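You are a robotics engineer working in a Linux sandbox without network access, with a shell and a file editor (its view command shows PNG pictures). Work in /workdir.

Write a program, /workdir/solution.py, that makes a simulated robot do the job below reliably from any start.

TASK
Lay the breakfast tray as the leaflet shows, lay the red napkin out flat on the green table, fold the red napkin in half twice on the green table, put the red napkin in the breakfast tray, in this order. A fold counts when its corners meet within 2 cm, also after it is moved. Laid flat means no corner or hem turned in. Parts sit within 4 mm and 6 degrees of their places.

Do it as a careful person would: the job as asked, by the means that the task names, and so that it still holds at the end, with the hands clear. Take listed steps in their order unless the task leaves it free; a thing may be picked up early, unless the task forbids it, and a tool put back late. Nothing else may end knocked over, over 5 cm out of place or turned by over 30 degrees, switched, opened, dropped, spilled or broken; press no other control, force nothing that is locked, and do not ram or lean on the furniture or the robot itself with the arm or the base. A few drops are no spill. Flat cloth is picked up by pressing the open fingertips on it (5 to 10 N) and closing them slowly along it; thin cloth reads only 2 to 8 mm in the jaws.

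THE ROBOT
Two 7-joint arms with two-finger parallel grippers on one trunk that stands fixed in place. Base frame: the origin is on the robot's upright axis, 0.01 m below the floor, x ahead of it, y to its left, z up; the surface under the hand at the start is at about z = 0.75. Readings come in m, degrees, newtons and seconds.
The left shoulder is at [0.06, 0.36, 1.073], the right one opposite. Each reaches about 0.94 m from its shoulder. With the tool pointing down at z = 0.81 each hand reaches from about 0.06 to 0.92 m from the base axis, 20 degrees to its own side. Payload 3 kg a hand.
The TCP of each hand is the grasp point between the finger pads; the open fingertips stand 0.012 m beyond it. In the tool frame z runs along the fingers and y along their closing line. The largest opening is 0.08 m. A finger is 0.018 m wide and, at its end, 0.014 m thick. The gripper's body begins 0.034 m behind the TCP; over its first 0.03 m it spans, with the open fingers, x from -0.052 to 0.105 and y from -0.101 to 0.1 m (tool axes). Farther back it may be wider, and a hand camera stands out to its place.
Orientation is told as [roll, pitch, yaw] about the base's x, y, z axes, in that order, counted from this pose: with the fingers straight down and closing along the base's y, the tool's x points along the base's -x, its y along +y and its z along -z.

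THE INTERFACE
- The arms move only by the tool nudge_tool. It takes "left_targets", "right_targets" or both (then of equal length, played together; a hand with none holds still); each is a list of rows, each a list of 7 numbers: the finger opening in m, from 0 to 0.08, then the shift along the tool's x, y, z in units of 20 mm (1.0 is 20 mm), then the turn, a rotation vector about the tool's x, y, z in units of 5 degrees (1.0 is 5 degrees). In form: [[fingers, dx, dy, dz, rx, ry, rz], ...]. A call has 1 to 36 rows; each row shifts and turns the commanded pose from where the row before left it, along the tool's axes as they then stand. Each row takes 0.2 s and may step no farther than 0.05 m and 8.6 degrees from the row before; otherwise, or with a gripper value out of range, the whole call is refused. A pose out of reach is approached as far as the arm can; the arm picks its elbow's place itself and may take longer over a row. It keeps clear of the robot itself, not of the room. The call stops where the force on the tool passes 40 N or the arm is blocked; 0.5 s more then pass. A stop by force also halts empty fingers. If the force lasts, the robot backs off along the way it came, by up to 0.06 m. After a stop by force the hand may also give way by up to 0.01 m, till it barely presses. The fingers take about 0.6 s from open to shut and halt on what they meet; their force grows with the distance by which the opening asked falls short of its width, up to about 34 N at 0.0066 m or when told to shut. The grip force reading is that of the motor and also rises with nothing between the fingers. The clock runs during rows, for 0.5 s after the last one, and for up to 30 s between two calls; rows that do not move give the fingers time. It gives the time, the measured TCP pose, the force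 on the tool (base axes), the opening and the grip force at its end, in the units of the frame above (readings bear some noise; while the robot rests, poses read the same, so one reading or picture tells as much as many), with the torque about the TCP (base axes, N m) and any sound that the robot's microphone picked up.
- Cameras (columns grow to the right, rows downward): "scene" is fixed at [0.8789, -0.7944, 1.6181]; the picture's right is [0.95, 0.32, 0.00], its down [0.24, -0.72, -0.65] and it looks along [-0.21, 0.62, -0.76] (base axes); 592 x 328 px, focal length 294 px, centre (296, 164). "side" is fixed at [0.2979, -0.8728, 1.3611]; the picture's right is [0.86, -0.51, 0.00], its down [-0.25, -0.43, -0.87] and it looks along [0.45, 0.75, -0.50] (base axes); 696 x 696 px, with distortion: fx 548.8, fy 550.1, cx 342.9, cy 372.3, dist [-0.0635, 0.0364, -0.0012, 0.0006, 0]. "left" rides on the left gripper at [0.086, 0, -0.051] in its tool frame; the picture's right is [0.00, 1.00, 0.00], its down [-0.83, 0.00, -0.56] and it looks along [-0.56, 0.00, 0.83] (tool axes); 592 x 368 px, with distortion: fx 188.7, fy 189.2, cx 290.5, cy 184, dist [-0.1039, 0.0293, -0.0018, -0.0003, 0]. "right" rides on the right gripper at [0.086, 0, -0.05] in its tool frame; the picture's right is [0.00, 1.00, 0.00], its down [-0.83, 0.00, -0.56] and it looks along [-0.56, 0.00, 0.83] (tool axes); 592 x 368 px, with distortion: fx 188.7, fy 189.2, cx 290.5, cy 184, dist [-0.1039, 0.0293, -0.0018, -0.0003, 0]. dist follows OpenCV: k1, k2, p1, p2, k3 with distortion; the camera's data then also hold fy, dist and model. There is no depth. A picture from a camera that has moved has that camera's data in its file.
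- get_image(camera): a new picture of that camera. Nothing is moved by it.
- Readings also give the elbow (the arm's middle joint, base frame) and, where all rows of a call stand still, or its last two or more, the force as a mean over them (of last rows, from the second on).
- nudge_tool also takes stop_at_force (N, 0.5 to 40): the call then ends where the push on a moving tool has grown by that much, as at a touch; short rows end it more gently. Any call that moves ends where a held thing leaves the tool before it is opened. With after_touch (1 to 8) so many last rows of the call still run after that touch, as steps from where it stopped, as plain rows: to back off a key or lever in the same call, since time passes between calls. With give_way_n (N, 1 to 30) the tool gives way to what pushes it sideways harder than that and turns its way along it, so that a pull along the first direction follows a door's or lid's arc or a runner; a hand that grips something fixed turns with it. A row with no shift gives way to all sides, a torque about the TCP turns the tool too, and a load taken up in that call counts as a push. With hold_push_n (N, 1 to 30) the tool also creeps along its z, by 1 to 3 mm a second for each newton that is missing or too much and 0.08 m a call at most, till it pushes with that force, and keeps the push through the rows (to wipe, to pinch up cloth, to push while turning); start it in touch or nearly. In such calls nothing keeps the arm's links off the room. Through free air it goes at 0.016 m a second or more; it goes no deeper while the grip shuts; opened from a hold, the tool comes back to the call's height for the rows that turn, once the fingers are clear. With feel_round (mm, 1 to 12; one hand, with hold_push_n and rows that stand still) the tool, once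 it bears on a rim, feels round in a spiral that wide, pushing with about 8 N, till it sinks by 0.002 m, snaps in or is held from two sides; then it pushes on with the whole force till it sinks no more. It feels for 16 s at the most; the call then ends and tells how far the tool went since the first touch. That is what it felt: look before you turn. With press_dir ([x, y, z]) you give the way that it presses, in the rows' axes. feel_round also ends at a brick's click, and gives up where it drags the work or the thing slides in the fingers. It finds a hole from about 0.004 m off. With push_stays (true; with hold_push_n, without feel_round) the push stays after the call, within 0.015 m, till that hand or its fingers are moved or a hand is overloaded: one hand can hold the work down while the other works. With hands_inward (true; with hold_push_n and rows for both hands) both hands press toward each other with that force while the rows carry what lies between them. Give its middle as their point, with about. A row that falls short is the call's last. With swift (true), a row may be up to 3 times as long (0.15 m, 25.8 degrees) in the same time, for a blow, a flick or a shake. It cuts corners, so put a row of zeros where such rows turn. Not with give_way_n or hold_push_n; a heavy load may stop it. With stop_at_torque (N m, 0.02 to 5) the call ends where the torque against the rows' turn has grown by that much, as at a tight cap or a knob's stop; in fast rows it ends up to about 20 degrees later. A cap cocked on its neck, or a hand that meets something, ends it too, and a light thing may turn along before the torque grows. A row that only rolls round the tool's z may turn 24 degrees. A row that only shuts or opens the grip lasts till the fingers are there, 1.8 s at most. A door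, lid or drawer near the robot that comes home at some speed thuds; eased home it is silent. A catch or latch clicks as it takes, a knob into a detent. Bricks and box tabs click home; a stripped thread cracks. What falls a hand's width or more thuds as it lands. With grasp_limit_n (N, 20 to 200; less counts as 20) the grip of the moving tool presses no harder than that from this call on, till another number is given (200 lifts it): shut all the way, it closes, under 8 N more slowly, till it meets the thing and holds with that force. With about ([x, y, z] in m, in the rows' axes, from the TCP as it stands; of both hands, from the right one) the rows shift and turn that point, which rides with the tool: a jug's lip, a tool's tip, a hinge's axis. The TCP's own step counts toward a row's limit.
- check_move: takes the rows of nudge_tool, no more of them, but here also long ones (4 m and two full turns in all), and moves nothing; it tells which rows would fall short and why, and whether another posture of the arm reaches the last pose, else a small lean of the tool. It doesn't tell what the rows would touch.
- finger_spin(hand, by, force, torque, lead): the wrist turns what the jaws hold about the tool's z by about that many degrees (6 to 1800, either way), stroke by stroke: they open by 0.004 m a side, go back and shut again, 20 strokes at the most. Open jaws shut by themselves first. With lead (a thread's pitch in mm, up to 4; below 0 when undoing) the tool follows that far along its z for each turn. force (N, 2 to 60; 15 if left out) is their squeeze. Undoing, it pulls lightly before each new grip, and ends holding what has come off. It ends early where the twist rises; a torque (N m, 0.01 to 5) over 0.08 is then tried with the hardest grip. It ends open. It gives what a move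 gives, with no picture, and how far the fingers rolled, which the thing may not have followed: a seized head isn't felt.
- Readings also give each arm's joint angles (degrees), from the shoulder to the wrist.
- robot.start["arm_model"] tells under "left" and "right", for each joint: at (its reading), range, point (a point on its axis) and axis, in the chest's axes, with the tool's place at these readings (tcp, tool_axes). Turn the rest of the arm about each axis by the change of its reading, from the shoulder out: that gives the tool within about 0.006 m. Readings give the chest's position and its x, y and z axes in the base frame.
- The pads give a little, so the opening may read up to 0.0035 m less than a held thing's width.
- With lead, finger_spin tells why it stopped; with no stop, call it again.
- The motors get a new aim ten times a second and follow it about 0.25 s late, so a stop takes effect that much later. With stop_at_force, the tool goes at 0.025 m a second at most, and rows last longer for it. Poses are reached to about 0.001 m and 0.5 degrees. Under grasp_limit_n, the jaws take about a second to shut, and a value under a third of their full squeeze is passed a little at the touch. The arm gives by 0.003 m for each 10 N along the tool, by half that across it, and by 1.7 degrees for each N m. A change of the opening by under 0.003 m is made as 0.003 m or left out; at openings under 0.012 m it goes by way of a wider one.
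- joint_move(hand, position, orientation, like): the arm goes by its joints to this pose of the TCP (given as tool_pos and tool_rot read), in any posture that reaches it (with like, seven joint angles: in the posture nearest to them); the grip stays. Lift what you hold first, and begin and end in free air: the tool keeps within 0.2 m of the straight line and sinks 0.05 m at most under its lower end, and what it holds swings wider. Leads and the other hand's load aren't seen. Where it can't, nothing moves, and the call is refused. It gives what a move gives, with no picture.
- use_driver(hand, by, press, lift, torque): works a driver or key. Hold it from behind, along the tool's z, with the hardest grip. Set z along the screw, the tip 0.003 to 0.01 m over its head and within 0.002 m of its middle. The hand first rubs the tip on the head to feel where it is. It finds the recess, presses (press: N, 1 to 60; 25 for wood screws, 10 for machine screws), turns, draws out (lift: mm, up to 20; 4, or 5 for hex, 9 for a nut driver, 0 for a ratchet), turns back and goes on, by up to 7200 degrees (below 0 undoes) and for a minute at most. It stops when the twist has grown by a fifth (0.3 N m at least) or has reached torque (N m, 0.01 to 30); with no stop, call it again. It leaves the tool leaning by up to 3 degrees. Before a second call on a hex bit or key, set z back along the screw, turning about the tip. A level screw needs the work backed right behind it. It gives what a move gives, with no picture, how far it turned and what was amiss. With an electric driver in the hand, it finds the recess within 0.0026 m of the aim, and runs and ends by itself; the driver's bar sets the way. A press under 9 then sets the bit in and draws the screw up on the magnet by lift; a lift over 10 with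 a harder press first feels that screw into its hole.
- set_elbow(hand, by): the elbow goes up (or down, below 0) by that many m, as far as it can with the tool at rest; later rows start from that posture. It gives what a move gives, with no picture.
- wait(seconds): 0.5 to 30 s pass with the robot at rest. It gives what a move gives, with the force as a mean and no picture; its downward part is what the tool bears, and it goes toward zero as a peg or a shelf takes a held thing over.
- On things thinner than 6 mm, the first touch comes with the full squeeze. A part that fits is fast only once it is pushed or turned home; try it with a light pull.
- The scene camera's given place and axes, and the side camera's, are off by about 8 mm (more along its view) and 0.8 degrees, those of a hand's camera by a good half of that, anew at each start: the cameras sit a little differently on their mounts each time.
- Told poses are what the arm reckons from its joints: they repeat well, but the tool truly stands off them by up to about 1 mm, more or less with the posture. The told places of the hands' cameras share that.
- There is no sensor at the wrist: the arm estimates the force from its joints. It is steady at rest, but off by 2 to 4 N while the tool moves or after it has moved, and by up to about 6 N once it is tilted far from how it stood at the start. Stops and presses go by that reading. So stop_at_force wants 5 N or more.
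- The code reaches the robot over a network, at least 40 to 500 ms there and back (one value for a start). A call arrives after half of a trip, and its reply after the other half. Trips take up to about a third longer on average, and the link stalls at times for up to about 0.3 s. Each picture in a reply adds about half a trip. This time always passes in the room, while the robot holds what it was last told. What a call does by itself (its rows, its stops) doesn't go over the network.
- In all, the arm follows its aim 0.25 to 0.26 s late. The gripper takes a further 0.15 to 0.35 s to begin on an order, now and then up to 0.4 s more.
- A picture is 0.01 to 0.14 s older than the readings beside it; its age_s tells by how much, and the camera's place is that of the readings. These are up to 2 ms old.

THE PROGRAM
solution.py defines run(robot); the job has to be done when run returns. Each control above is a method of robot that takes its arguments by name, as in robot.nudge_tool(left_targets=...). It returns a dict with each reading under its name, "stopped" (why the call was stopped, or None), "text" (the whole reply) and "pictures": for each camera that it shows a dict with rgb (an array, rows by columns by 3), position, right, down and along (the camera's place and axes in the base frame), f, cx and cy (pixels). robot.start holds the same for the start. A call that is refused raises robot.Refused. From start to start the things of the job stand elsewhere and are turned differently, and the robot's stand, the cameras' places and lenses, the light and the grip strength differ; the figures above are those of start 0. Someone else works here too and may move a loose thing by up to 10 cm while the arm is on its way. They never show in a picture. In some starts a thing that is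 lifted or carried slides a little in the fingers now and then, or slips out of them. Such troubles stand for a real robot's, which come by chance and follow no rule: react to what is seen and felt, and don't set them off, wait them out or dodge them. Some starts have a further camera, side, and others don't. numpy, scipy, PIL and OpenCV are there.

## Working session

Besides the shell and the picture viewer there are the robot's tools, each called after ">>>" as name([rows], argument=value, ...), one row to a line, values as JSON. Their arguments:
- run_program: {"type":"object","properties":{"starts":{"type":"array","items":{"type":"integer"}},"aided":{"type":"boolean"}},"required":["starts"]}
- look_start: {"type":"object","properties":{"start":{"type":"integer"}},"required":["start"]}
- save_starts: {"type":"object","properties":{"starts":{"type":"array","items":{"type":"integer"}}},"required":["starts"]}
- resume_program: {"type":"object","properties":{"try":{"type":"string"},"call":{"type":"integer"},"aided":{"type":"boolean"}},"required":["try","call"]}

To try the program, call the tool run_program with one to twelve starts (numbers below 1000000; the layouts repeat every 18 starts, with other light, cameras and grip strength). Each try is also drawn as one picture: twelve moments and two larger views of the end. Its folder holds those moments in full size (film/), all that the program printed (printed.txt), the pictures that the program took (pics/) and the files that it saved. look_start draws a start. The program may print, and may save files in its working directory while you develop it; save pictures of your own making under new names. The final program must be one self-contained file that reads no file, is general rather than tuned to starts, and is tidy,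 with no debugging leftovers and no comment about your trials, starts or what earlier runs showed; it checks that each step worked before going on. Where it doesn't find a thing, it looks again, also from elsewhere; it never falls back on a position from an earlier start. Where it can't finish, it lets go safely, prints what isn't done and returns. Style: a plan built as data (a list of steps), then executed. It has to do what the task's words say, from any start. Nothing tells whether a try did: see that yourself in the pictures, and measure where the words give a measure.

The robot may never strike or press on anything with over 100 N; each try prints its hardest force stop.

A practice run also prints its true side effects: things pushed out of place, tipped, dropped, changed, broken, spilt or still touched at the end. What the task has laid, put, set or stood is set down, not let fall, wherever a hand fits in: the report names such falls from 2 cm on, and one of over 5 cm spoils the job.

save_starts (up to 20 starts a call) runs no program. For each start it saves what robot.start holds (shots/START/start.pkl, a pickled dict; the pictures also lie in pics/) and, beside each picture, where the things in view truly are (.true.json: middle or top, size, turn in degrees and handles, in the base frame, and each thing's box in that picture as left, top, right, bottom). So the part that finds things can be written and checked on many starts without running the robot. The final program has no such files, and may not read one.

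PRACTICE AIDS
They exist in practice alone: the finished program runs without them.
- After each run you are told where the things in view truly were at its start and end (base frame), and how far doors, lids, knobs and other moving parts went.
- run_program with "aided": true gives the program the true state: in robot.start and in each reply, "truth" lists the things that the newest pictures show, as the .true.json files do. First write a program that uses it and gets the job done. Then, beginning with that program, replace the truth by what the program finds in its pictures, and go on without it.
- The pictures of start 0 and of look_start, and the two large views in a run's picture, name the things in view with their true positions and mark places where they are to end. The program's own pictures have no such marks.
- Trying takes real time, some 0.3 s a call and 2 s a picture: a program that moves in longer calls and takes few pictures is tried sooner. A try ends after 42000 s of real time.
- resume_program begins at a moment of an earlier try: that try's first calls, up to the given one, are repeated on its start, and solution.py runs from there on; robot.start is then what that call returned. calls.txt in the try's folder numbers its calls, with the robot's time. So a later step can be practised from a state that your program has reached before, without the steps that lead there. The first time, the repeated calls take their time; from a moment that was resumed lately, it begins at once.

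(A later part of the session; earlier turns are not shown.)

```bash
cd /workdir && wc -l src/* && cat src/10_base.py src/50_arms.py
```

```text
   135 src/10_base.py
   134 src/20_shapes.py
   179 src/30_view.py
   179 src/40_world.py
   185 src/50_arms.py
   190 src/60_bench.py
   336 src/70_parts.py
   155 src/80_cloth.py
   288 src/85_lift.py
   465 src/90_napkin.py
    67 src/95_plan.py
  2313 total
"""Lay the breakfast tray, then spread the napkin, fold it twice and put it in the tray.

The job is the list PLAN at the end of this file. Lengths are in metres and angles in degrees.
A tool pose is [x, y, z, roll, pitch, yaw] as the robot reads it; a frame is a 4 x 4 matrix.
"""
from collections import namedtuple
from contextlib import suppress
from copy import copy
from functools import cached_property
from itertools import combinations, islice, product

import cv2
import numpy as np
from scipy import ndimage
from scipy.optimize import least_squares
from scipy.spatial.distance import cdist
from scipy.spatial.transform import Rotation

HANDS = ("left", "right")
UP = np.array([0.0, 0.0, 1.0])


class Setback(Exception):
    """An attempt did not work out; the step may be tried again."""


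class Blocked(Setback):
    """An arm did not get where it was sent."""


class Undone(Setback):
    """The napkin has to be laid out afresh."""


# ---------------------------------------------------------------- geometry

def norm(v):
    return np.linalg.norm(v, axis=-1)


def unit(v):
    return v / np.maximum(norm(v), 1e-12)[..., None]


def heading(angle):
    """The level unit vector that points that many degrees left of the base's x."""
    return np.array([np.cos(np.radians(angle)), np.sin(np.radians(angle)), 0.0])


def bearing(v):
    return np.degrees(np.arctan2(v[1], v[0]))


def wrapped(angle, middle=0.0, period=360.0):
    return (angle - middle + period / 2) % period - period / 2 + middle


def angle_between(a, b):
    return np.degrees(np.arccos(np.clip(np.sum(unit(a) * unit(b), -1), -1, 1)))


def frame(rotation, origin):
    result = np.eye(4)
    result[:3, :3], result[:3, 3] = rotation, origin
    return result


def level_frame(origin, yaw=0.0, tilt=0.0):
    """A frame whose z leans by tilt toward the heading yaw."""
    return frame(Rotation.from_euler("yz", [tilt, yaw], degrees=True).as_matrix(), origin)


def shifted(start, by):
    """The frame moved by by[:3] and turned about its own origin by the rotation vector by[3:]."""
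    turn = cv2.Rodrigues(np.radians(np.asarray(by[3:6], float)))[0]
    return frame(turn @ start[:3, :3], start[:3, 3] + by[:3])


def inverse(f):
    return frame(f[:3, :3].T, -f[:3, :3].T @ f[:3, 3])


def placed(f, points):
    return np.asarray(points, float) @ f[:3, :3].T + f[:3, 3]


def pose(position, yaw=0.0, lean=0.0, roll=0.0):
    """A tool pose. A positive lean tips the hand about its closing line, camera side up."""
    return np.array([*position, roll, lean, yaw], float)


def raised(p, by):
    result = np.array(p, float)
    result[2] += by
    return result


def at_height(p, z):
    return raised(p, z - p[2])


POINTING_DOWN = np.diag([-1.0, 1.0, -1.0])


def tool_frame(p):
    return frame(Rotation.from_euler("xyz", p[3:], degrees=True).as_matrix() @ POINTING_DOWN, p[:3])


def tool_pose(f):
    return np.r_[f[:3, 3], Rotation.from_matrix(f[:3, :3] @ POINTING_DOWN).as_euler("xyz", degrees=True)]


def tipped(p, toward, angle):
    """The tool pose with its fingers swung by this angle from straight down toward a level direction."""
    return tool_pose(shifted(tool_frame(p), np.r_[0, 0, 0, angle * unit(np.cross(toward, UP))]))


def carried(p, motion):
    """The tool pose after a level motion, given as a frame."""
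    return np.r_[placed(motion, p[:3]), p[3:5], p[5] + bearing(motion[:, 0])]


def box(xs, ys, zs, spacing=1.0):
    """A lattice of points that fills the box with these ranges."""
    axes = [np.linspace(a, b, int(abs(b - a) / spacing) + 2) for a, b in (xs, ys, zs)]
    return np.array(list(product(*axes)))


def circle(radius, z, count):
    """Points and counter-clockwise tangents of a level circle round the z axis."""
    a = np.linspace(0, 2 * np.pi, count, endpoint=False)
    return (np.c_[radius * np.cos(a), radius * np.sin(a), np.full(count, z)],
            np.c_[-np.sin(a), np.cos(a), np.zeros(count)])


# ---------------------------------------------------------------- moving the arms

ROW_TIME, MAX_ROWS = 0.2, 36
SIDE = {"left": 1.0, "right": -1.0}
MIRROR = {hand: np.diag([1, side, 1, 1]) for hand, side in SIDE.items()}
MIDDLE_YAW = {"left": -60.0, "right": 60.0}
WRIST_BEHIND_TCP, WRIST_OFFSET, WRIST_REACH = 0.207, 0.088, (0.235, 0.705)
# A posture is the range in which the elbow stands outward of the line to the hand, and joint angles like it.
ELBOW_UP, ELBOW_OUT = ((-0.03, 0.06), [5, 10, 5, 105, 0, 70]), ((0.08, 0.25), [-55, 35, 85, 105, -35, 80])
SQUEEZE = 21


def other(hand):
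    return HANDS[1 - HANDS.index(hand)]


class Arms:
    """Moves the tools through poses given in the base frame, and takes the hands' pictures."""

    def __init__(self, robot):
        self.robot = robot
        self.state = robot.wait(seconds=0.5)
        self.aim = {hand: self.measured(hand) for hand in HANDS}
        self.gap = {hand: self.opening(hand) for hand in HANDS}
        self.mount = {}
        for hand in HANDS:
            picture = robot.get_image(camera=hand)["pictures"][hand]
            self.mount[hand] = Mount(inverse(tool_frame(self.aim[hand])) @ camera_frame(picture))
        chest = frame(np.array(self.state["chest axes"]).T, self.state["chest position"])
        self.shoulder = {"left": placed(chest, [0.06, 0.36, 0]), "right": placed(chest, [0.06, -0.36, 0])}

    def measured(self, hand):
        return self.unwound(hand, np.r_[self.state[hand + "_tool_pos"], self.state[hand + "_tool_rot"]])

    def opening(self, hand):
        return float(np.clip(self.state[hand + "_finger_gap"], 0, OPEN))

    def shut(self, hand):
        """Shut the fingers gently; gives the width of what is between them."""
        self.jaws({hand: 0.0}, grasp_limit_n=SQUEEZE)
        return self.opening(hand)

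    def force(self, hand):
        return np.array(self.state[hand + "_force"], float)

    @staticmethod
    def unwound(hand, p):
        """The pose with its yaw counted the way round that this wrist can turn."""
        return np.r_[p[:5], wrapped(p[5], MIDDLE_YAW[hand])]

    def outward(self, hand, p):
        """The level line from the shoulder to this point or pose."""
        return at_height(p[:3] - self.shoulder[hand], 0)

    def ease(self, hand, p):
        """About how far the pose lies within the arm's range; below zero it is out of reach."""
        tool = tool_frame(p)
        pointing = tool[:3, 2]
        flange = tool[:3, 3] - WRIST_BEHIND_TCP * pointing - self.shoulder[hand]
        outward = unit(flange - (flange @ pointing) * pointing)
        stretch = norm(flange - WRIST_OFFSET * outward)
        twist = np.degrees(np.arctan2(tool[:3, 1] @ outward, -tool[:3, 0] @ outward))
        twist = abs(wrapped(twist + 45 * np.sign(MIDDLE_YAW[hand])))
        forearm = np.degrees(np.arccos(np.clip((stretch ** 2 + 0.0476) / (0.786 * stretch), -1, 1)))
        bend = angle_between(flange - WRIST_OFFSET * outward, pointing) - forearm - 12
        return min(stretch - WRIST_REACH[0], WRIST_REACH[1] - stretch, (145 - twist) / 500, (bend + 22) / 500)

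    def wrist_frame(self, hand, p):
        flange = placed(tool_frame(p), [0, 0, -WRIST_BEHIND_TCP])
        return level_frame(flange, bearing(flange - self.shoulder[hand])) @ MIRROR[hand]

    def gap_between(self, poses):
        """About how far the hands and the forearms stay apart in these poses."""
        hands = [placed(tool_frame(p), HAND_BODY) for p in poses.values()]
        forearms = [placed(self.wrist_frame(hand, p), FOREARM)[:, :2] for hand, p in poses.items()]
        return min(cdist(*hands).min(), cdist(*forearms).min() - 2 * FOREARM_RADIUS)

    def elbow_outward(self, hand):
        outward = SIDE[hand] * heading(bearing(self.outward(hand, self.aim[hand])) + 90)
        return (self.state[hand + "_elbow"] - self.shoulder[hand]) @ outward

    def set_elbow(self, hand, posture):
        """Undo the drift of the elbow, so that the forearms keep apart; the tool ends where it is."""
        (least, most), joints = posture
        if not least < self.elbow_outward(hand) < most:
            self.swing(hand, self.aim[hand], joints)

    def swing(self, hand, p, joints):
        """Go to the pose by the joints, into a posture like this one, if the robot can."""
        with suppress(self.robot.Refused):
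            self.state = self.robot.joint_move(hand=hand, position=p[:3].tolist(), orientation=p[3:].tolist(),
                                               like=joints + [self.state[hand + "_joint angles"][6]])
            self.aim[hand] = self.measured(hand)

    def raise_elbows(self):
        """With the tools at rest, raise an elbow that has sunk toward the other arm."""
        for hand in HANDS:
            if self.elbow_outward(hand) < -0.08:
                with suppress(self.robot.Refused):
                    self.state = self.robot.set_elbow(hand=hand, by=0.2)
                    self.aim[hand] = self.measured(hand)

    def steps(self, paths, speed):
        """For each hand, its aim and then one pose a row along its path; the hands keep time."""
        stops = {hand: [self.aim[hand]] + [self.unwound(hand, p) for p in path] for hand, path in paths.items()}
        legs = np.array([np.diff(way, axis=0) for way in stops.values()])
        rows = np.maximum(norm(legs[..., :3]) / (speed * ROW_TIME), abs(legs[..., 3:]).sum(-1) / 8.4)
        counts = np.maximum(np.ceil(rows.max(axis=0) - 1e-6), 1).astype(int)
        return {hand: np.vstack([way[0]] + [np.linspace(a, b, n + 1)[1:] for a, b, n in zip(way, way[1:], counts)])
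                for hand, way in stops.items()}

    def rows(self, hand, poses):
        frames = [tool_frame(p) for p in poses]
        changes = [inverse(a) @ b for a, b in zip(frames, frames[1:])]
        return [np.r_[self.gap[hand], change[:3, 3] / 0.02,
                      Rotation.from_matrix(change[:3, :3]).as_rotvec(degrees=True) / 5].tolist()
                for change in changes]

    def can_follow(self, paths):
        targets = {}
        for hand, poses in self.steps(paths, 0.24).items():
            some = np.unique(np.linspace(0, len(poses) - 1, MAX_ROWS).round().astype(int))
            targets[hand + "_targets"] = self.rows(hand, poses[some])
        return "would fall short" not in self.robot.check_move(**targets)["text"]

    def follow(self, paths, speed, **options):
        """Play the paths; gives why the robot stopped on the way, or None. A small shortfall is made good."""
        steps = self.steps(paths, speed)
        for first in range(0, len(next(iter(steps.values()))) - 1, MAX_ROWS):
            chunk = {hand: poses[first:first + MAX_ROWS + 1] for hand, poses in steps.items()}
            short = self.play(chunk, options)
            if short and not self.state["stopped"] and all(norm((self.aim[hand] - poses[-1])[:3]) < 0.06
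                                                           for hand, poses in chunk.items()):
                short = self.play(self.steps({hand: poses[-1:] for hand, poses in chunk.items()}, 0.05), options)
            if self.state["stopped"] or short:
                return self.state["stopped"] or "the arm fell short"
        return None

    def play(self, steps, options):
        """Make one call of these steps; tells whether an arm fell short."""
        self.state = self.robot.nudge_tool(
            **{hand + "_targets": self.rows(hand, poses) for hand, poses in steps.items()}, **options)
        arrived = [self.take_aim(hand, poses) for hand, poses in steps.items()]
        return not all(arrived) and "out of reach" in self.state["text"]

    def take_aim(self, hand, poses):
        """Keep track of the commanded pose after a call; tells whether the tool got to the last pose."""
        now = self.measured(hand)
        miss = now - poses[-1]
        close = norm(miss[:3]) < 0.003 and norm(miss[3:]) < 1.5 and not self.state["stopped"]
        self.aim[hand] = poses[-1] + (0.15 if close else 1.0) * miss
        return norm(miss[:3]) < 0.012 and norm(miss[3:]) < 5

    def move(self, paths, speed=0.24, **options):
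        stopped = self.follow(paths, speed, **options)
        if stopped:
            raise Blocked(stopped)

    def go(self, hand, *poses, speed=0.24):
        self.move({hand: poses}, speed)

    def touch(self, hand, goal, force=6, speed=0.012):
        """Move toward the goal till the tool meets something; tells whether it did."""
        return self.follow({hand: [goal]}, speed, stop_at_force=force) is not None

    def jaws(self, gaps, rows=1, pause=0, slides=None, **options):
        """After a pause of rows, bring the fingers of these hands to these openings over so many rows,
        while the hands slide that far along their closing lines."""
        targets = {}
        for hand, gap in gaps.items():
            table = np.zeros((pause + rows, 7))
            table[:, 0] = np.r_[[self.gap[hand]] * pause, np.linspace(self.opening(hand), gap, rows + 1)[1:]]
            table[pause:, 2] = slides[hand] / rows / 0.02 if slides else 0
            targets[hand + "_targets"] = table.tolist()
        self.state = self.robot.nudge_tool(**targets, **options)
        self.gap.update(gaps)
        self.aim.update({hand: self.measured(hand) for hand in slides or ()})

    def rest(self, seconds):
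        self.state = self.robot.wait(seconds=seconds)

    def look(self, hand):
        return View(self.robot.get_image(camera=hand)["pictures"][hand], self.mount[hand], self.opening(hand))
```

```bash
cd /workdir && cat src/60_bench.py src/80_cloth.py
```

```text
# ---------------------------------------------------------------- the workplace

TALL, LOW, HEAP = 0.28, 0.02, 0.07
OVER_THINGS = 0.13
STANDPOINTS = [[(0.0, 0.0, 0.34), (0.09, 0.08, 0.34)],
               [(-0.06, -0.08, 0.3), (0.12, 0.0, 0.24)],
               [(-0.05, 0.14, 0.24), (0.12, 0.15, 0.24), (0.0, -0.12, 0.34)]]


class Bench:
    """The arms, and what is known of the table and of the things on it."""

    def __init__(self, robot):
        self.robot, self.arms = robot, Arms(robot)
        self.table = self.table_half = self.tray = self.chart = self.heights = None
        self.views, self.parts, self.laid, self.tried = [], {}, set(), []
        self.napkin, self.creases, self.last_held, self.outcomes = None, np.zeros(2), [], []

    @property
    def top(self):
        return self.table[2, 3]

    def get_bearings(self):
        """Find the table and the tray, and calibrate the hands' cameras."""
        arms = self.arms
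        if min(arms.gap.values()) < OPEN:
            arms.jaws(dict.fromkeys(HANDS, OPEN))
        first = [arms.look(hand) for hand in HANDS]
        scene = View(self.robot.get_image(camera="scene")["pictures"]["scene"])
        self.table, self.table_half = find_table(first + [scene], 0.75)
        views = self.look_from_above()
        for pair in zip(first, views):
            calibrate_on_pads(pair)
        self.table, self.table_half = find_table(views, self.top)
        tray = find_tray(views, Chart(views, self.table, self.table_half - 0.02, 0.003))
        views += self.look_at_tray(tray)
        self.tray = calibrate_on_tray(views, tray)
        if support(views[2:], tray_outline, self.tray)[0] < 0.3:
            raise Setback("the tray could not be measured")
        self.table, self.table_half = find_table(views[:2], self.tray[2, 3])
        self.map_table(views[:2])

    def look_from_above(self, ahead=0.0, aside=0.0, height=0.34):
        x, y = min(self.table[0, 3] - 0.08, 0.56) + ahead, self.table[1, 3] + 0.02 + aside
        self.arms.raise_elbows()
        self.travel({hand: pose([x - (hand == "right") * max(ahead, 0), y + 0.24 * SIDE[hand], self.top + height],
                                0, 20) for hand in HANDS})
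        return [self.arms.look(hand) for hand in HANDS]

    def look_around(self, standpoints):
        return [view for standpoint in standpoints for view in self.look_from_above(*standpoint)]

    def look_at_tray(self, tray):
        views = []
        for point, yaw, lean in (([0.05, 0, 0.15], 0, 15), ([0.06, 0.05, 0.13], 60, 0)):
            self.arms.go("right", pose(placed(tray, point), bearing(tray[:, 0]) + yaw, lean))
            views.append(self.arms.look("right"))
        return views

    def survey(self, standpoints):
        """Look over the whole table, measure the tray and chart what stands where."""
        views = self.look_around(standpoints)
        if support(views, tray_border, self.tray)[0] < 0.4:
            tray = find_tray(views, Chart(views, self.table, self.table_half - 0.02, 0.003))
            tray[2, 3] = self.top
            self.note_tray(tray)
        close = self.look_at_tray(self.tray)
        for view, part in product(close, self.laid):
            view.ignore(placed(self.parts[part], part.skin))
        _, tray = best_shift(close, tray_outline, self.tray, square_of_shifts(0.006, 0.001))
        self.note_tray(refined(close, tray_outline, tray, [0.003, 0.003, 0, 0, 0, 1], (4, 2)))
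        self.map_table(views)

    def follow_tray(self, views):
        """Measure the tray anew by what shows of its border, in case it was nudged."""
        turned = [self.tray @ level_frame([0, 0, 0], turn) for turn in range(-9, 10, 3)]
        score, tray = max((best_shift(views, tray_border, tray, square_of_shifts(0.045, 0.003)) for tray in turned),
                          key=lambda result: result[0])
        if score < 0.25:
            raise Setback("the tray is not in view")
        self.note_tray(refined(views, tray_border, tray, [0.005, 0.005, 0, 0, 0, 2], (4, 2)))
        self.map_table(self.views)

    def note_tray(self, tray):
        for part in self.laid:
            self.parts[part] = tray @ inverse(self.tray) @ self.parts[part]
        self.tray = tray

    def map_table(self, views):
        """Chart the table: how high the tray, the leaflet and other things stand on it."""
        self.views = views
        self.chart = chart = Chart(views, self.table, self.table_half - 0.012, 0.003)
        in_tray = placed(inverse(self.tray), chart.points)[..., :2]
        self.on_tray = (abs(in_tray) < TRAY_HALF + 0.004).all(-1)
        hollow = (abs(in_tray - TRAY_BED[:2]) < TRAY_BED_HALF).all(-1)
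        hollow |= np.any([norm(in_tray - well[:2]) < 0.004 for well in WELLS], axis=0)
        self.ground = np.select([hollow, self.on_tray], [TRAY_FLOOR, TRAY_TOP])
        others = ndimage.binary_fill_holes(~chart.bare & ~chart.cloth & ~self.on_tray) & ~chart.cloth
        self.tall = others & (chart.distance_to(chart.opened(others, 0.05)) < 0.025)
        leaning = np.minimum(LOW + 3.2 * chart.cell * np.cumsum(self.tall, axis=0), TALL)
        low = chart.opened(others & chart.covered & (chart.distance_to(chart.cloth) > 0.025), 0.006)
        self.fixed = np.select([self.tall, low], [leaning, LOW], self.ground)
        self.note_heights()

    def note_heights(self, without=None):
        """Make the maps of what a hand must stay above: with a narrow and with a wide berth."""
        heights = self.fixed.astype(np.float32)
        for part, where in sorted(self.parts.items(), key=lambda item: item[0] is not without):
            skin = placed(where, part.skin)
            apart = norm((self.chart.points - where[:3, 3])[..., :2]) - norm((skin - where[:3, 3])[:, :2]).max()
            if part is not without:
                heights[apart < 0] = skin[:, 2].max() - self.top
            elif skin[:, 2].min() < self.top + 0.003:
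                heights[(apart < 0.03) & ~self.tall & ~self.on_tray] = 0
        self.heights = [cv2.dilate(heights, cv2.getStructuringElement(cv2.MORPH_ELLIPSE, (n, n))) for n in (3, 7, 13)]

    def clearance(self, points, berth=0):
        return (points[..., 2] - self.top - self.chart.read(self.heights[berth], points)).min()

    def room(self, hand, p):
        """By how much the pose is within reach, and the hand and its wrist clear of things and of the wall behind."""
        body = np.vstack([placed(tool_frame(p), HAND_BODY), placed(self.arms.wrist_frame(hand, p), UNDER_WRIST)])
        return min(self.arms.ease(hand, p), self.clearance(body, 1) - 0.008, self.before_wall(body).min())

    def before_wall(self, points):
        return self.table_half[0] - 0.005 - (points - self.table[:3, 3]) @ self.table[:3, 0]

    def within_edges(self, points):
        return (self.table_half - abs(placed(inverse(self.table), points)[..., :2])).min(axis=-1)

    def reaching(self, hand, point, yaw):
        """The pose at this point with the fingers down, or leaning no more than it takes to have room there."""
        upright, outward = pose(point, yaw), self.arms.outward(hand, point)
        if self.room(hand, upright) > 0.004:
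            return upright
        poses = [pose(point, yaw, lean) for lean in sorted(range(-18, 25, 3), key=abs)]
        if point[2] > self.top + 0.09 and norm(outward) > 0.5:
            poses += [tipped(upright, outward, tilt) for tilt in range(3, 61, 3)]
        return max(poses, key=lambda p: min(self.room(hand, p), 0.006))

    def times_tried(self, p):
        """How often fingers have stood about like this of late, to no avail."""
        return sum(norm(q[:2] - p[:2]) < 0.025 and abs(wrapped(q[5] - p[5], 0, 180)) < 25 for q in self.tried)

    def aloft(self, hand, p, height):
        """The pose raised to at least this height, and moved in or out as far as the arm needs there."""
        up, outward = at_height(p, max(p[2], self.top + height)), np.r_[unit(self.arms.outward(hand, p)), 0, 0, 0]
        return max((up + by * outward for by in (0, 0.02, -0.02, 0.04, -0.04)),
                   key=lambda q: min(self.arms.ease(hand, q), 0.005))

    def route(self, hand, goal, height):
        """Up, across and down to the goal, in a bow toward the robot if something tall is in the way."""
        start, goal = self.arms.aim[hand], self.arms.unwound(hand, goal)
        up, over = (self.aloft(hand, p, height) for p in (start, goal))
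        for bow in (0.0, 0.06, 0.12, 0.2):
            back = np.r_[-bow * self.table[:3, 0], 0, 0, 0]
            way = [up, 0.8 * up + 0.2 * over + back, 0.2 * up + 0.8 * over + back, over]
            passed = np.vstack([np.linspace(a, b, 8)[1:] for a, b in zip(way, way[1:])])[2:-3]
            if self.heights is None or min(self.clearance(placed(tool_frame(p), HAND_BODY), 1) for p in passed) > 0:
                break
        return way + [goal]

    def travel(self, goals, height=OVER_THINGS, speed=0.24):
        self.arms.move({hand: self.route(hand, goal, height) for hand, goal in goals.items()}, speed)

    def untangle(self):
        """Bring the hands apart and up, and the arms into a plain posture. A wrist bent backward rises only outstretched."""
        arms = self.arms
        arms.raise_elbows()
        apart = np.r_[0.025 * unit(arms.aim["left"][:2] - arms.aim["right"][:2]), 0, 0, 0, 0]
        arms.follow({hand: [arms.aim[hand] + side * apart] for hand, side in SIDE.items()}, 0.05)
        for hand in HANDS:
            up = self.aloft(hand, pose(arms.aim[hand][:3], arms.aim[hand][5]), 0.34)
            if arms.state[hand + "_joint angles"][5] < 0:
                up = tipped(up, arms.outward(hand, up), 55)
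            arms.follow({hand: [up]}, 0.1)
            if arms.aim[hand][2] > self.top + 0.3:
                arms.swing(hand, self.reaching(hand, up[:3], MIDDLE_YAW[hand]), ELBOW_UP[1])

    def parked(self, hand):
        return pose([0.36, min(0.54 * SIDE[hand], max(self.table[1, 3] + 0.6, 0.36)), self.top + 0.34])

    def send(self, hand, goal, **options):
        """Bring one hand to the goal and the other one out of its way."""
        idle = other(hand)
        if norm(self.arms.aim[idle][:2] - goal[:2]) < 0.3:
            self.travel({idle: self.parked(idle)})
        self.travel({hand: goal, idle: self.parked(idle)}, **options)


# ---------------------------------------------------------------- seeing the napkin

NAPKIN, DIAGONAL = 0.368, 0.52
EDGE_STEP = 0.002
SQUARE_ENOUGH = 0.3

# A corner's sides are the directions in which the outline leaves it: onward and backward.
# Its squareness, from 0 to 1, is how much it looks like one of the napkin's own corners lying flat.
Corner = namedtuple("Corner", "point sides squareness")
# A quadrangle's corners are front left, back left, back right and front right; each side follows its corner.
# Its tips are the outline's farthest points toward them. The outline strays that far from its sides,
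# and by its bluntness from its corners.
Quadrangle = namedtuple("Quadrangle", "corners sides tips stray bluntness")


def line_through(points):
    middle = points.mean(axis=0)
    direction = np.linalg.svd(points - middle, full_matrices=False)[2][0]
    return middle, direction * np.sign(direction @ (points[-1] - points[0]))


def crossing(first, second):
    """Where two lines meet, each a point and a direction."""
    (a, along_a), (b, along_b) = first, second
    return a + along_a * np.linalg.lstsq(np.c_[along_a, -along_b], b - a, rcond=None)[0][0]


class Sheet:
    """The napkin's outline as it shows from above."""

    def __init__(self, bench, views, height=0.0):
        surface = shifted(bench.table, [0, 0, height + 0.002, 0, 0, 0])
        self.views = views
        self.chart = chart = Chart(views, surface, bench.table_half + 0.05, 0.002)
        red = chart.opened(chart.closest["red"] & ~chart.bare, 0.002)
        blurred = chart.closest["wood"] & (chart.distance_to(chart.bare) < 0.007) & (chart.distance_to(red) < 0.007)
        found = patches(ndimage.binary_fill_holes(~chart.opened(~(red | blurred), 0.004)))
        if not found or found[0].sum() * chart.cell ** 2 < 0.05 * NAPKIN ** 2:
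            raise Setback("the napkin is not in view")
        self.mask = found[0]
        self.openness = self.mask.sum() * (chart.cell / NAPKIN) ** 2
        self.middle = at_height(chart.points[self.mask].mean(axis=0), bench.top)
        self.edge = self.sharpened(self.traced())
        self.depth = chart.depth_in(self.mask)
        shade = np.log(chart.rgb[..., 0] + 10)
        self.creases = abs(cv2.GaussianBlur(shade, (0, 0), 1) - cv2.GaussianBlur(shade, (0, 0), 2))
        angles = angle_between(*(np.roll(self.edge, k, axis=0) - self.edge for k in (14, -14)))
        peaks = (angles == ndimage.minimum_filter1d(angles, 21, mode="wrap")) & (angles < 150)
        corners = [self.corner_at(k) for k in np.flatnonzero(peaks)]
        self.corners = [c for c in corners if np.cross(*c.sides)[2] > 0]

    def traced(self):
        """Evenly spaced points counter-clockwise round the mask."""
        cells = cv2.findContours(self.mask.astype(np.uint8), cv2.RETR_EXTERNAL, cv2.CHAIN_APPROX_NONE)[0][0]
        loop = ndimage.gaussian_filter1d(self.chart.point(cells[:, 0, ::-1]), 1, axis=0, mode="wrap")
        run = np.r_[0, np.cumsum(norm(np.diff(loop, axis=0)))]
        return np.array([np.interp(np.arange(0, run[-1], EDGE_STEP), run, c) for c in loop.T]).T

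    def sharpened(self, edge):
        """The outline moved to where the colour is midway between the napkin's and that of the ground."""
        out = np.cross(unit(np.roll(edge, -2, axis=0) - np.roll(edge, 2, axis=0)), UP)
        across = edge[:, None] + out[:, None] * np.linspace(-0.0075, 0.0075, 16)[:, None]
        r, g, _ = sample(self.chart.rgb, self.chart.cells(across)[..., ::-1]).T
        redness = (r - g) / (r + g + 10)
        share = np.clip((redness - redness[-1] + 0.005) / (abs(redness[0] - redness[-1]) + 0.01), 0, 1)
        return edge + out * 0.016 * (share.mean(axis=0)[:, None] - 0.5)

    def corner_at(self, k):
        """The corner at this point of the outline, judged near its tip and, as that may be bent, farther off."""
        near = (norm(self.chart.points - self.edge[k]) < 0.08) & (self.depth > 0.009)
        roughness = max(np.percentile(self.creases[near], 95) - 0.015, 0) if near.any() else 0.1
        readings = []
        for first, last, trust in ((4, 24, 1.0), (18, 42, 0.75)):
            runs = [self.edge[(k + way * np.arange(first, last)) % len(self.edge)] for way in (1, -1)]
            lines = [line_through(run) for run in runs]
            meeting, sides = crossing(*lines), np.array([along for _, along in lines])
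            waviness = max(norm(np.cross(run - middle, along)).max() for run, (middle, along) in zip(runs, lines))
            flaws = [(angle_between(*sides) - 90) / 18, norm(meeting - self.edge[k]) / (first * EDGE_STEP),
                     waviness / 0.006, roughness / 0.025]
            squareness = trust * np.exp(-norm(flaws) ** 2)
            if squareness > SQUARE_ENOUGH or not readings:
                readings.append(Corner(meeting if squareness > SQUARE_ENOUGH else self.edge[k], sides, squareness))
        return max(readings, key=lambda corner: corner.squareness)

    def quadrangle(self, facing):
        """The four-sided figure closest to the outline, with its front about toward this heading."""
        rough, _ = self.chart.rectangle(self.mask)
        rough = level_frame(rough[:3, 3], wrapped(bearing(rough[:, 0]), facing, 90))
        tips = [(placed(inverse(rough), self.edge) @ heading(way)).argmax() for way in (45, 135, 225, 315)]
        starts, ends, strays = [], [], []
        for first, last in zip(tips, np.roll(tips, -1)):
            side = np.roll(self.edge, -first, axis=0)[8:max((last - first) % len(self.edge) - 8, 12)]
            middle, along = line_through(side)
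            out = np.cross(along, UP)
            offsets = (side - middle) @ out
            starts.append((middle + out * np.median(offsets[:20]), along))
            ends.append((middle + out * np.median(offsets[-20:]), along))
            strays.append(abs(offsets).max())
        corners = np.array([crossing(starts[k], ends[k - 1]) for k in range(4)])
        return Quadrangle(corners, norm(np.roll(corners, -1, axis=0) - corners), self.edge[tips], max(strays),
                          cdist(corners, self.edge).min(axis=1))

    def pinch_site(self, point, yaw, gap):
        """The place nearest to the point where both open fingertips stand on the cloth, or None."""
        sites = point + square_of_shifts(0.09, 0.002)
        footprint = box((-0.011, 0.011), (-gap / 2 - 0.013, gap / 2 + 0.013), (0, 0), 0.05)[::2]
        depths = self.chart.read(self.depth, sites[:, None] + placed(level_frame([0, 0, 0], yaw), footprint))
        sites = sites[depths.min(axis=1) > 0.003]
        return sites[norm(sites - point).argmin()] if len(sites) else None


def is_rectangle(quadrangle, length, width, tolerance):
    return max(quadrangle.stray, *abs(quadrangle.sides - [length, width] * 2)) < tolerance


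def is_flat(sheet, leeway=0.003):
    """Whether the napkin lies at its full size, with straight hems and no corner turned in.

    A corner that curls up still covers its place in a slanting view, and looks less blunt than it is.
    """
    corners, sides, _, stray, bluntness = sheet.quadrangle(0)
    spans = (sides[:2] + sides[2:]) / 2
    curls_up = sheet.chart.read(sheet.chart.count["red"], corners + 0.006 * unit(sheet.middle - corners)) > 0
    flaws = [NAPKIN - 0.002 - spans.mean(), NAPKIN - 0.005 - spans.min(), stray - 0.009,
             *bluntness - np.where(curls_up, 0.008, 0.0105)]
    return max(flaws) < leeway


def find_napkin(bench):
    for standpoints in STANDPOINTS:
        views = bench.look_around(standpoints)
        with suppress(Setback):
            return Sheet(bench, views).middle
    raise Setback("the napkin is nowhere to be seen")


def look_at_napkin(bench):
    """Look down from both sides on where the napkin was last; if it isn't there, find it and look again."""
    arms = bench.arms
    arms.gap.update(dict.fromkeys(HANDS, OPEN))
    yaw = bearing(bench.table[:, 0])
    for _ in range(3):
        expected = find_napkin(bench) if bench.napkin is None else bench.napkin
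        bench.napkin = None
        arms.raise_elbows()
        above = np.r_[np.clip(expected[:2], (0.4, -0.13), (0.66, 0.16)), bench.top + 0.36]
        bench.travel({hand: bench.reaching(hand, above + 0.19 * side * heading(yaw + 90), yaw - 90 * side)
                      for hand, side in SIDE.items()})
        sheet = Sheet(bench, [arms.look(hand) for hand in HANDS])
        bench.napkin = sheet.middle
        if norm(sheet.middle - expected) < 0.12:
            return sheet
    raise Setback("the napkin does not stay where it is")
```

```bash
cd /workdir && cat src/85_lift.py
```

```text
# ---------------------------------------------------------------- holding the napkin

# How far from its shoulder a hand works: high over the table, down on it, and there with room to spare.
HIGH_RANGE, LOW_RANGE, EASY_RANGE = (0.27, 0.88), (0.38, 0.82), (0.39, 0.78)
ARMS_APART, LEAST_SPAN = 0.018, 0.19
CLOTH_READS, ONE_LAYER_READS, STALLED_READS = (0.001, 0.02), 0.00255, 0.008
SPLAY = 0.02
PINCH_PUSH, RESTING_PUSH = 9, 5

# A pinch's pose is that of the open fingers on the cloth. As they shut, the one on the tool's
# +y or -y side may keep its place: then still is 1 or -1, else 0. It reads within a range once it holds.
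Pinch = namedtuple("Pinch", "pose gap still reads", defaults=[0, CLOTH_READS])
# How cloth is laid down: how long and wide it lies, how far the hands go while it sinks, how high they end,
# by what angle their fingers trail, and how they are to stand about its middle when they take it next.
Drape = namedtuple("Drape", "length width run height trail next_stances")


def face_to_face(distance, yaw):
    """The stance of two hands that face each other, the left one with this yaw."""
    return {hand: pose(-side * distance / 2 * heading(yaw), yaw + 90 - 90 * side) for hand, side in SIDE.items()}


def side_by_side(ahead):
    """The stance of two hands that hold a hem."""
    return {hand: pose([ahead, 0.14 * side, 0]) for hand, side in SIDE.items()}


def find_lanes(bench, stance, drape, facings):
    """Places to end a lay in, each after how tight it is there for the cloth and for hands that stand like this.

    The roomiest come first; above a tightness of 1, something hardly fits.
    """
    def off(mask):
        return chart.read(-chart.depth_in(mask), ends, 1)

    def least(margin, offsets):
        """For each end, the least that the margin comes to at these offsets from it."""
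        cells = np.round(offsets @ bench.table[:3, :2] / (3 * chart.cell)).astype(int)
        shape = np.zeros([2 * abs(cells).max() + 1] * 2, np.uint8)
        shape[tuple(cells.T + abs(cells).max())] = 1
        return cv2.erode(margin.astype(np.float32), shape, borderType=cv2.BORDER_REPLICATE)

    chart = bench.chart
    bench.note_heights()
    ends = chart.point(np.moveaxis(np.indices(np.array(chart.bare.shape) // 3 + 20), 0, -1) * 3 - 30)
    on_table, off_wall = 1.5 * (bench.within_edges(ends) - 0.03), 2 * bench.before_wall(ends) - 0.02
    off_things, off_tall_things, off_leaflet = (off(bench.heights[0] > height) for height in (0.003, 0.03, 0.16))
    off_loose_things = off((bench.fixed > 0) & (chart.distance_to(bench.on_tray | bench.tall) > 0.03))
    stations = [(stance, 0, LOW_RANGE, 0.02), (stance, drape.run, HIGH_RANGE, 0.08)]
    stations += [(poses, drape.length / 2 - 0.015, EASY_RANGE, 0.01) for poses in drape.next_stances]
    lanes = []
    for facing in facings:
        lane, forward = level_frame([0, 0, 0], facing), level_frame([0, 0, 0], wrapped(facing, 0, 180))
        across = (-drape.width / 2, drape.width / 2)
        lying, swept = (placed(lane, box((0.015 - length, 0.015), across, (0, 0), 0.03))
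                        for length in (drape.length, drape.run + 0.03))
        margins = [least(on_table, lying), least(off_things, lying) - 0.01, least(off_loose_things, swept) - 0.025,
                   least(off_tall_things, swept) + 0.02]
        for (poses, back, (near, far), leeway), hand in product(stations, HANDS):
            if hand in poses:
                tool = level_frame(-back * heading(facing)) @ forward @ tool_frame(poses[hand])
                stretch = norm((ends + tool[:3, 3] - bench.arms.shoulder[hand])[..., :2])
                body = placed(tool, HAND_BODY)
                wrist = placed(level_frame(tool[:3, 3], -20 * SIDE[hand]) @ MIRROR[hand], UNDER_WRIST)
                margins += [stretch - near, 1.5 * (far - stretch), least(off_tall_things, body) + leeway,
                            least(off_leaflet, wrist) + 2 * leeway - 0.03, least(off_wall, body)]
        tightness = np.exp(-np.array(margins) / 0.015).sum(axis=0)
        tightness += 6 * (ends[..., 1] - drape.length / 2 * lane[1, 0]) ** 2
        for _ in range(3):
            end = ends.reshape(-1, 3)[tightness.argmin()]
            lane = np.r_[end[:2], drape.height, facing, drape.trail]
            middle = level_frame(end - (drape.length / 2 - 0.015) * heading(facing)) @ forward
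            gaps = [bench.arms.gap_between({hand: carried(p, middle) for hand, p in poses.items()})
                    for poses in (stance, *drape.next_stances) if len(poses) == 2]
            lanes.append((tightness.min() + np.exp((ARMS_APART - np.array(gaps)) / 0.01).sum(), lane))
            tightness[norm(ends - end) < 0.025] = np.inf
    return sorted(lanes, key=lambda option: option[0])


def ways_to_lay(bench, stance, drape, facings):
    """Lanes with their drapes, the best first. A long run is worth some tightness: it opens curled corners."""
    drapes = [(cost, drape._replace(run=drape.length + more)) for cost, more in ((0, 0.13), (0.5, 0.08), (1.5, 0.03))]
    options = [(tightness + cost, lane, drape) for cost, drape in drapes
               for tightness, lane in find_lanes(bench, stance, drape, facings)]
    return [option[1:] for option in sorted(options, key=lambda option: option[0])]


def behind(place, back, height):
    return np.r_[place[:2] - back * heading(place[3])[:2], height, place[3:]]


def descent(lane, drape):
    """The places that the hands pass as they lay cloth down in this lane."""
    return [behind(lane, drape.run, drape.length + 0.025), behind(lane, drape.run - 0.01, drape.length + 0.003),
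            behind(lane, drape.length - 0.03, drape.length - 0.04), behind(lane, 0.02, drape.height + 0.005), lane]


class Lift:
    """Pinches that are led as one. A place tells where their middle is: [x, y, height, heading, trail]."""

    def __init__(self, bench, pinches, facing):
        self.bench, self.arms, self.pinches = bench, bench.arms, pinches
        poses = {hand: p + np.r_[still * gap / 2 * heading(p[5] + 90), 0, 0, 0]
                 for hand, (p, gap, still, _) in pinches.items()}
        middle = np.mean([p[:3] for p in poses.values()], axis=0)
        self.place = np.r_[middle - UP * bench.top, facing, 0]
        self.offsets = {hand: carried(p, inverse(level_frame(middle, facing))) for hand, p in poses.items()}
        self.way_in = {hand: [raised(pinch.pose, 0.1), pinch.pose] for hand, pinch in pinches.items()}

    def stance(self):
        """The hands' poses about their middle when they stand side by side."""
        about_turn = level_frame([0, 0, 0], self.place[3] - wrapped(self.place[3], 0, 180))
        return {hand: carried(p, about_turn) for hand, p in self.offsets.items()}

    def poses(self, place):
        motion = level_frame(place[:3] + UP * self.bench.top, place[3])
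        poses = {hand: carried(p, motion) for hand, p in self.offsets.items()}
        if place[4]:
            tilt = min(place[4], np.interp(place[2], (0.02, 0.12), (0, 65)))
            return {hand: tipped(p, -heading(place[3]), tilt) for hand, p in poses.items()}
        return {hand: self.bench.reaching(hand, p[:3], p[5]) for hand, p in poses.items()}

    def paths(self, *places):
        stops = [self.place, *places]
        passed = [self.poses(place) for a, b in zip(stops, stops[1:])
                  for place in np.linspace(a, b, int(max(norm((b - a)[:3]) / 0.1, abs(b - a)[3] / 12)) + 2)[1:]]
        return {hand: [poses[hand] for poses in passed] for hand in self.offsets}

    def lead(self, *places, speed=0.12, **options):
        self.arms.move(self.paths(*places), speed, **options)
        self.place = places[-1]

    def fits(self, *places):
        """Whether the hands have room and the arms keep clear of each other on the way through these places."""
        paths = self.paths(*places)
        passed = [dict(zip(paths, poses)) for poses in zip(*paths.values())]
        return (all(self.bench.room(hand, p) > -0.008 for poses in passed for hand, p in poses.items())
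                and all(len(poses) == 1 or self.arms.gap_between(poses) > ARMS_APART for poses in passed))

    def can_pass(self, *places):
        """Whether the robot, too, finds that way possible from the posture that it has now."""
        return self.fits(*places) and self.arms.can_follow({hand: self.way_in[hand] + path
                                                            for hand, path in self.paths(*places).items()})

    def look_closely(self, sheet):
        """The napkin's outline, measured better from not far above the pinches."""
        self.bench.travel({hand: raised(pinch.pose, 0.15) for hand, pinch in self.pinches.items()})
        return Sheet(self.bench, sheet.views + [self.arms.look(hand) for hand in self.pinches])

    def touch_down(self):
        self.arms.follow({hand: [at_height(self.arms.aim[hand], self.bench.top + FINGERTIP + 0.005)]
                          for hand in self.pinches}, 0.025, stop_at_force=7)

    def get_ready(self, posture):
        """High above the table, turn the hands as the pinches need them and park an idle one.

        Close to its shoulder, an arm presses steadily only with the elbow out.
        """
        bench, arms = self.bench, self.arms
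        arms.move({hand: [bench.reaching(hand, arms.aim[hand][:3], self.pinches[hand].pose[5])
                          if hand in self.pinches else bench.parked(hand)] for hand in HANDS})
        for hand, pinch in self.pinches.items():
            arms.set_elbow(hand, posture if norm(arms.outward(hand, pinch.pose)) > 0.42 else ELBOW_OUT)

    def approach(self):
        """Set the open fingertips on the cloth."""
        self.arms.gap.update({hand: pinch.gap for hand, pinch in self.pinches.items()})
        self.bench.travel({hand: raised(pinch.pose, 0.04) for hand, pinch in self.pinches.items()})
        self.touch_down()

    def bear_down(self):
        self.slide_fingers({hand: pinch.gap for hand, pinch in self.pinches.items()}, 1, 6, hold_push_n=RESTING_PUSH)

    def press_and_slide(self, motions):
        """Set the fingertips on the cloth and take it along as each hand goes through its level motions."""
        arms = self.arms
        self.approach()
        self.bear_down()
        arms.follow({hand: [carried(arms.aim[hand], motion) for motion in way] for hand, way in motions.items()},
                    0.035, hold_push_n=RESTING_PUSH)
        self.rise()

    def slide_fingers(self, gaps, rows, pause, **options):
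        """Bring the pressing fingertips to these openings; those that are to keep their place do so."""
        slides = {hand: pinch.still * (self.arms.gap[hand] - gaps[hand]) / 2 for hand, pinch in self.pinches.items()}
        self.arms.jaws(gaps, rows, pause, slides, **options)

    def close(self):
        """Shut the pressing fingers gently; where they stall on a blunt ridge, squeeze it flat."""
        arms, shut = self.arms, dict.fromkeys(self.pinches, 0.0)
        self.slide_fingers(shut, 12, 7, hold_push_n=PINCH_PUSH, grasp_limit_n=SQUEEZE)
        stalled = {hand: 0.0 for hand in self.pinches if arms.opening(hand) > STALLED_READS}
        for squeeze in (200, SQUEEZE) if stalled else ():
            arms.jaws(stalled, 1, 5, grasp_limit_n=squeeze)
        self.rise(0.008, 0.02)

    def gather(self):
        """Push two layers up into a ridge that stands by itself, and shut the fingers well above its foot.

        Down on the table, they would draw in more of the upper layer than of the lower one.
        """
        self.slide_fingers(dict.fromkeys(self.pinches, 0.022), 8, 7, hold_push_n=PINCH_PUSH, grasp_limit_n=SQUEEZE)
        self.rise(0.017, 0.02)
        self.arms.jaws(dict.fromkeys(self.pinches, 0.0), 4)

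    def nip(self):
        """Shut the fingers just clear of the table, so that they take all layers alike by their edges."""
        self.bear_down()
        self.rise(0.0025, 0.02)
        self.arms.jaws(dict.fromkeys(self.pinches, 0.0), 12, grasp_limit_n=SQUEEZE)
        self.rise(0.008, 0.02)

    def take(self, closing=close):
        """Press the open fingertips on the cloth, close them slowly along it and make sure that they hold it."""
        bench = self.bench
        earlier, bench.tried = bench.tried, bench.tried + [pinch.pose for pinch in self.pinches.values()]
        self.approach()
        closing(self)
        self.way_in = {hand: [] for hand in self.pinches}
        missed = [pinch.pose for hand, pinch in self.pinches.items()
                  if not pinch.reads[0] < self.arms.opening(hand) < pinch.reads[1]]
        if missed:
            bench.tried = earlier + missed
            self.unpinch()
            self.rise()
            raise Setback("the fingers did not catch the napkin")

    def check(self):
        if min(self.arms.opening(hand) for hand in self.pinches) < CLOTH_READS[0]:
            raise Setback("the napkin slipped from the fingers")

    def shake(self, stroke):
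        arms = self.arms
        arms.move({hand: [arms.aim[hand] + np.r_[stroke, 0, 0, 0], arms.aim[hand]] * 2 for hand in self.pinches},
                  0.74, swift=True)
        arms.rest(0.7)
        arms.aim.update({hand: arms.measured(hand) for hand in self.pinches})

    def span(self):
        return norm((self.offsets["left"] - self.offsets["right"])[:2])

    def set_apart(self, span):
        for p in self.offsets.values():
            p[:2] = 0, np.sign(p[1]) * span / 2

    def stretch(self):
        """Move the hands apart till the cloth between them is taut, then ease it a little."""
        least = self.span()
        self.set_apart(max(least, 0.4))
        self.arms.follow(self.paths(self.place), 0.008, stop_at_force=5)
        self.set_apart(max(least, norm((self.arms.measured("left") - self.arms.measured("right"))[:3]) - 0.012))
        self.lead(self.place)

    def lay(self, lane, drape, speed):
        """Let the hanging hem graze the table, then sink while going ahead, so that the cloth trails out flat."""
        start, *onward = descent(lane, drape)
        self.bench.napkin = at_height(behind(lane, drape.length / 2, 0)[:3], self.bench.top)
        self.lead(start, speed=0.2)
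        self.arms.rest(1.5)
        self.lead(*onward, speed=speed)

    def unpinch(self):
        """Loosen the fingers, then open them while they press, which smooths their pleat out."""
        self.touch_down()
        self.arms.jaws(dict.fromkeys(self.pinches, 0.012), 2)
        self.slide_fingers({hand: pinch.gap for hand, pinch in self.pinches.items()}, 10, 5, hold_push_n=RESTING_PUSH)

    def let_go_of_hem(self):
        """Land moving back and inward, which splays the drooping corners; then open, and draw the slack out."""
        spare = min(self.arms.gap_between(self.poses(self.place)) - ARMS_APART, self.span() - LEAST_SPAN)
        self.set_apart(self.span() - np.clip(spare, 0, 2 * SPLAY))
        self.lead(behind(self.place, SPLAY, FINGERTIP + 0.01), speed=0.05)
        self.unpinch()
        lane = level_frame([0, 0, 0], self.place[3])
        pulls = {hand: placed(lane, [2 * SPLAY, np.sign(p[1]) * SPLAY, 0]) for hand, p in self.offsets.items()}
        self.arms.follow({hand: [self.arms.aim[hand] + np.r_[pull, 0, 0, 0]] for hand, pull in pulls.items()}, 0.03,
                         hold_push_n=RESTING_PUSH)

    def push_over(self):
        """Open the fingers and lay the ridge that stood between them over to the front."""
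        self.arms.jaws(dict.fromkeys(self.pinches, 0.03), 3)
        self.arms.follow(self.paths(behind(self.place, -0.04, 0.03)), 0.06)
        self.rise()

    def rise(self, height=0.06, speed=0.08):
        self.arms.follow({hand: [raised(self.arms.aim[hand], height)] for hand in self.pinches}, speed)
```

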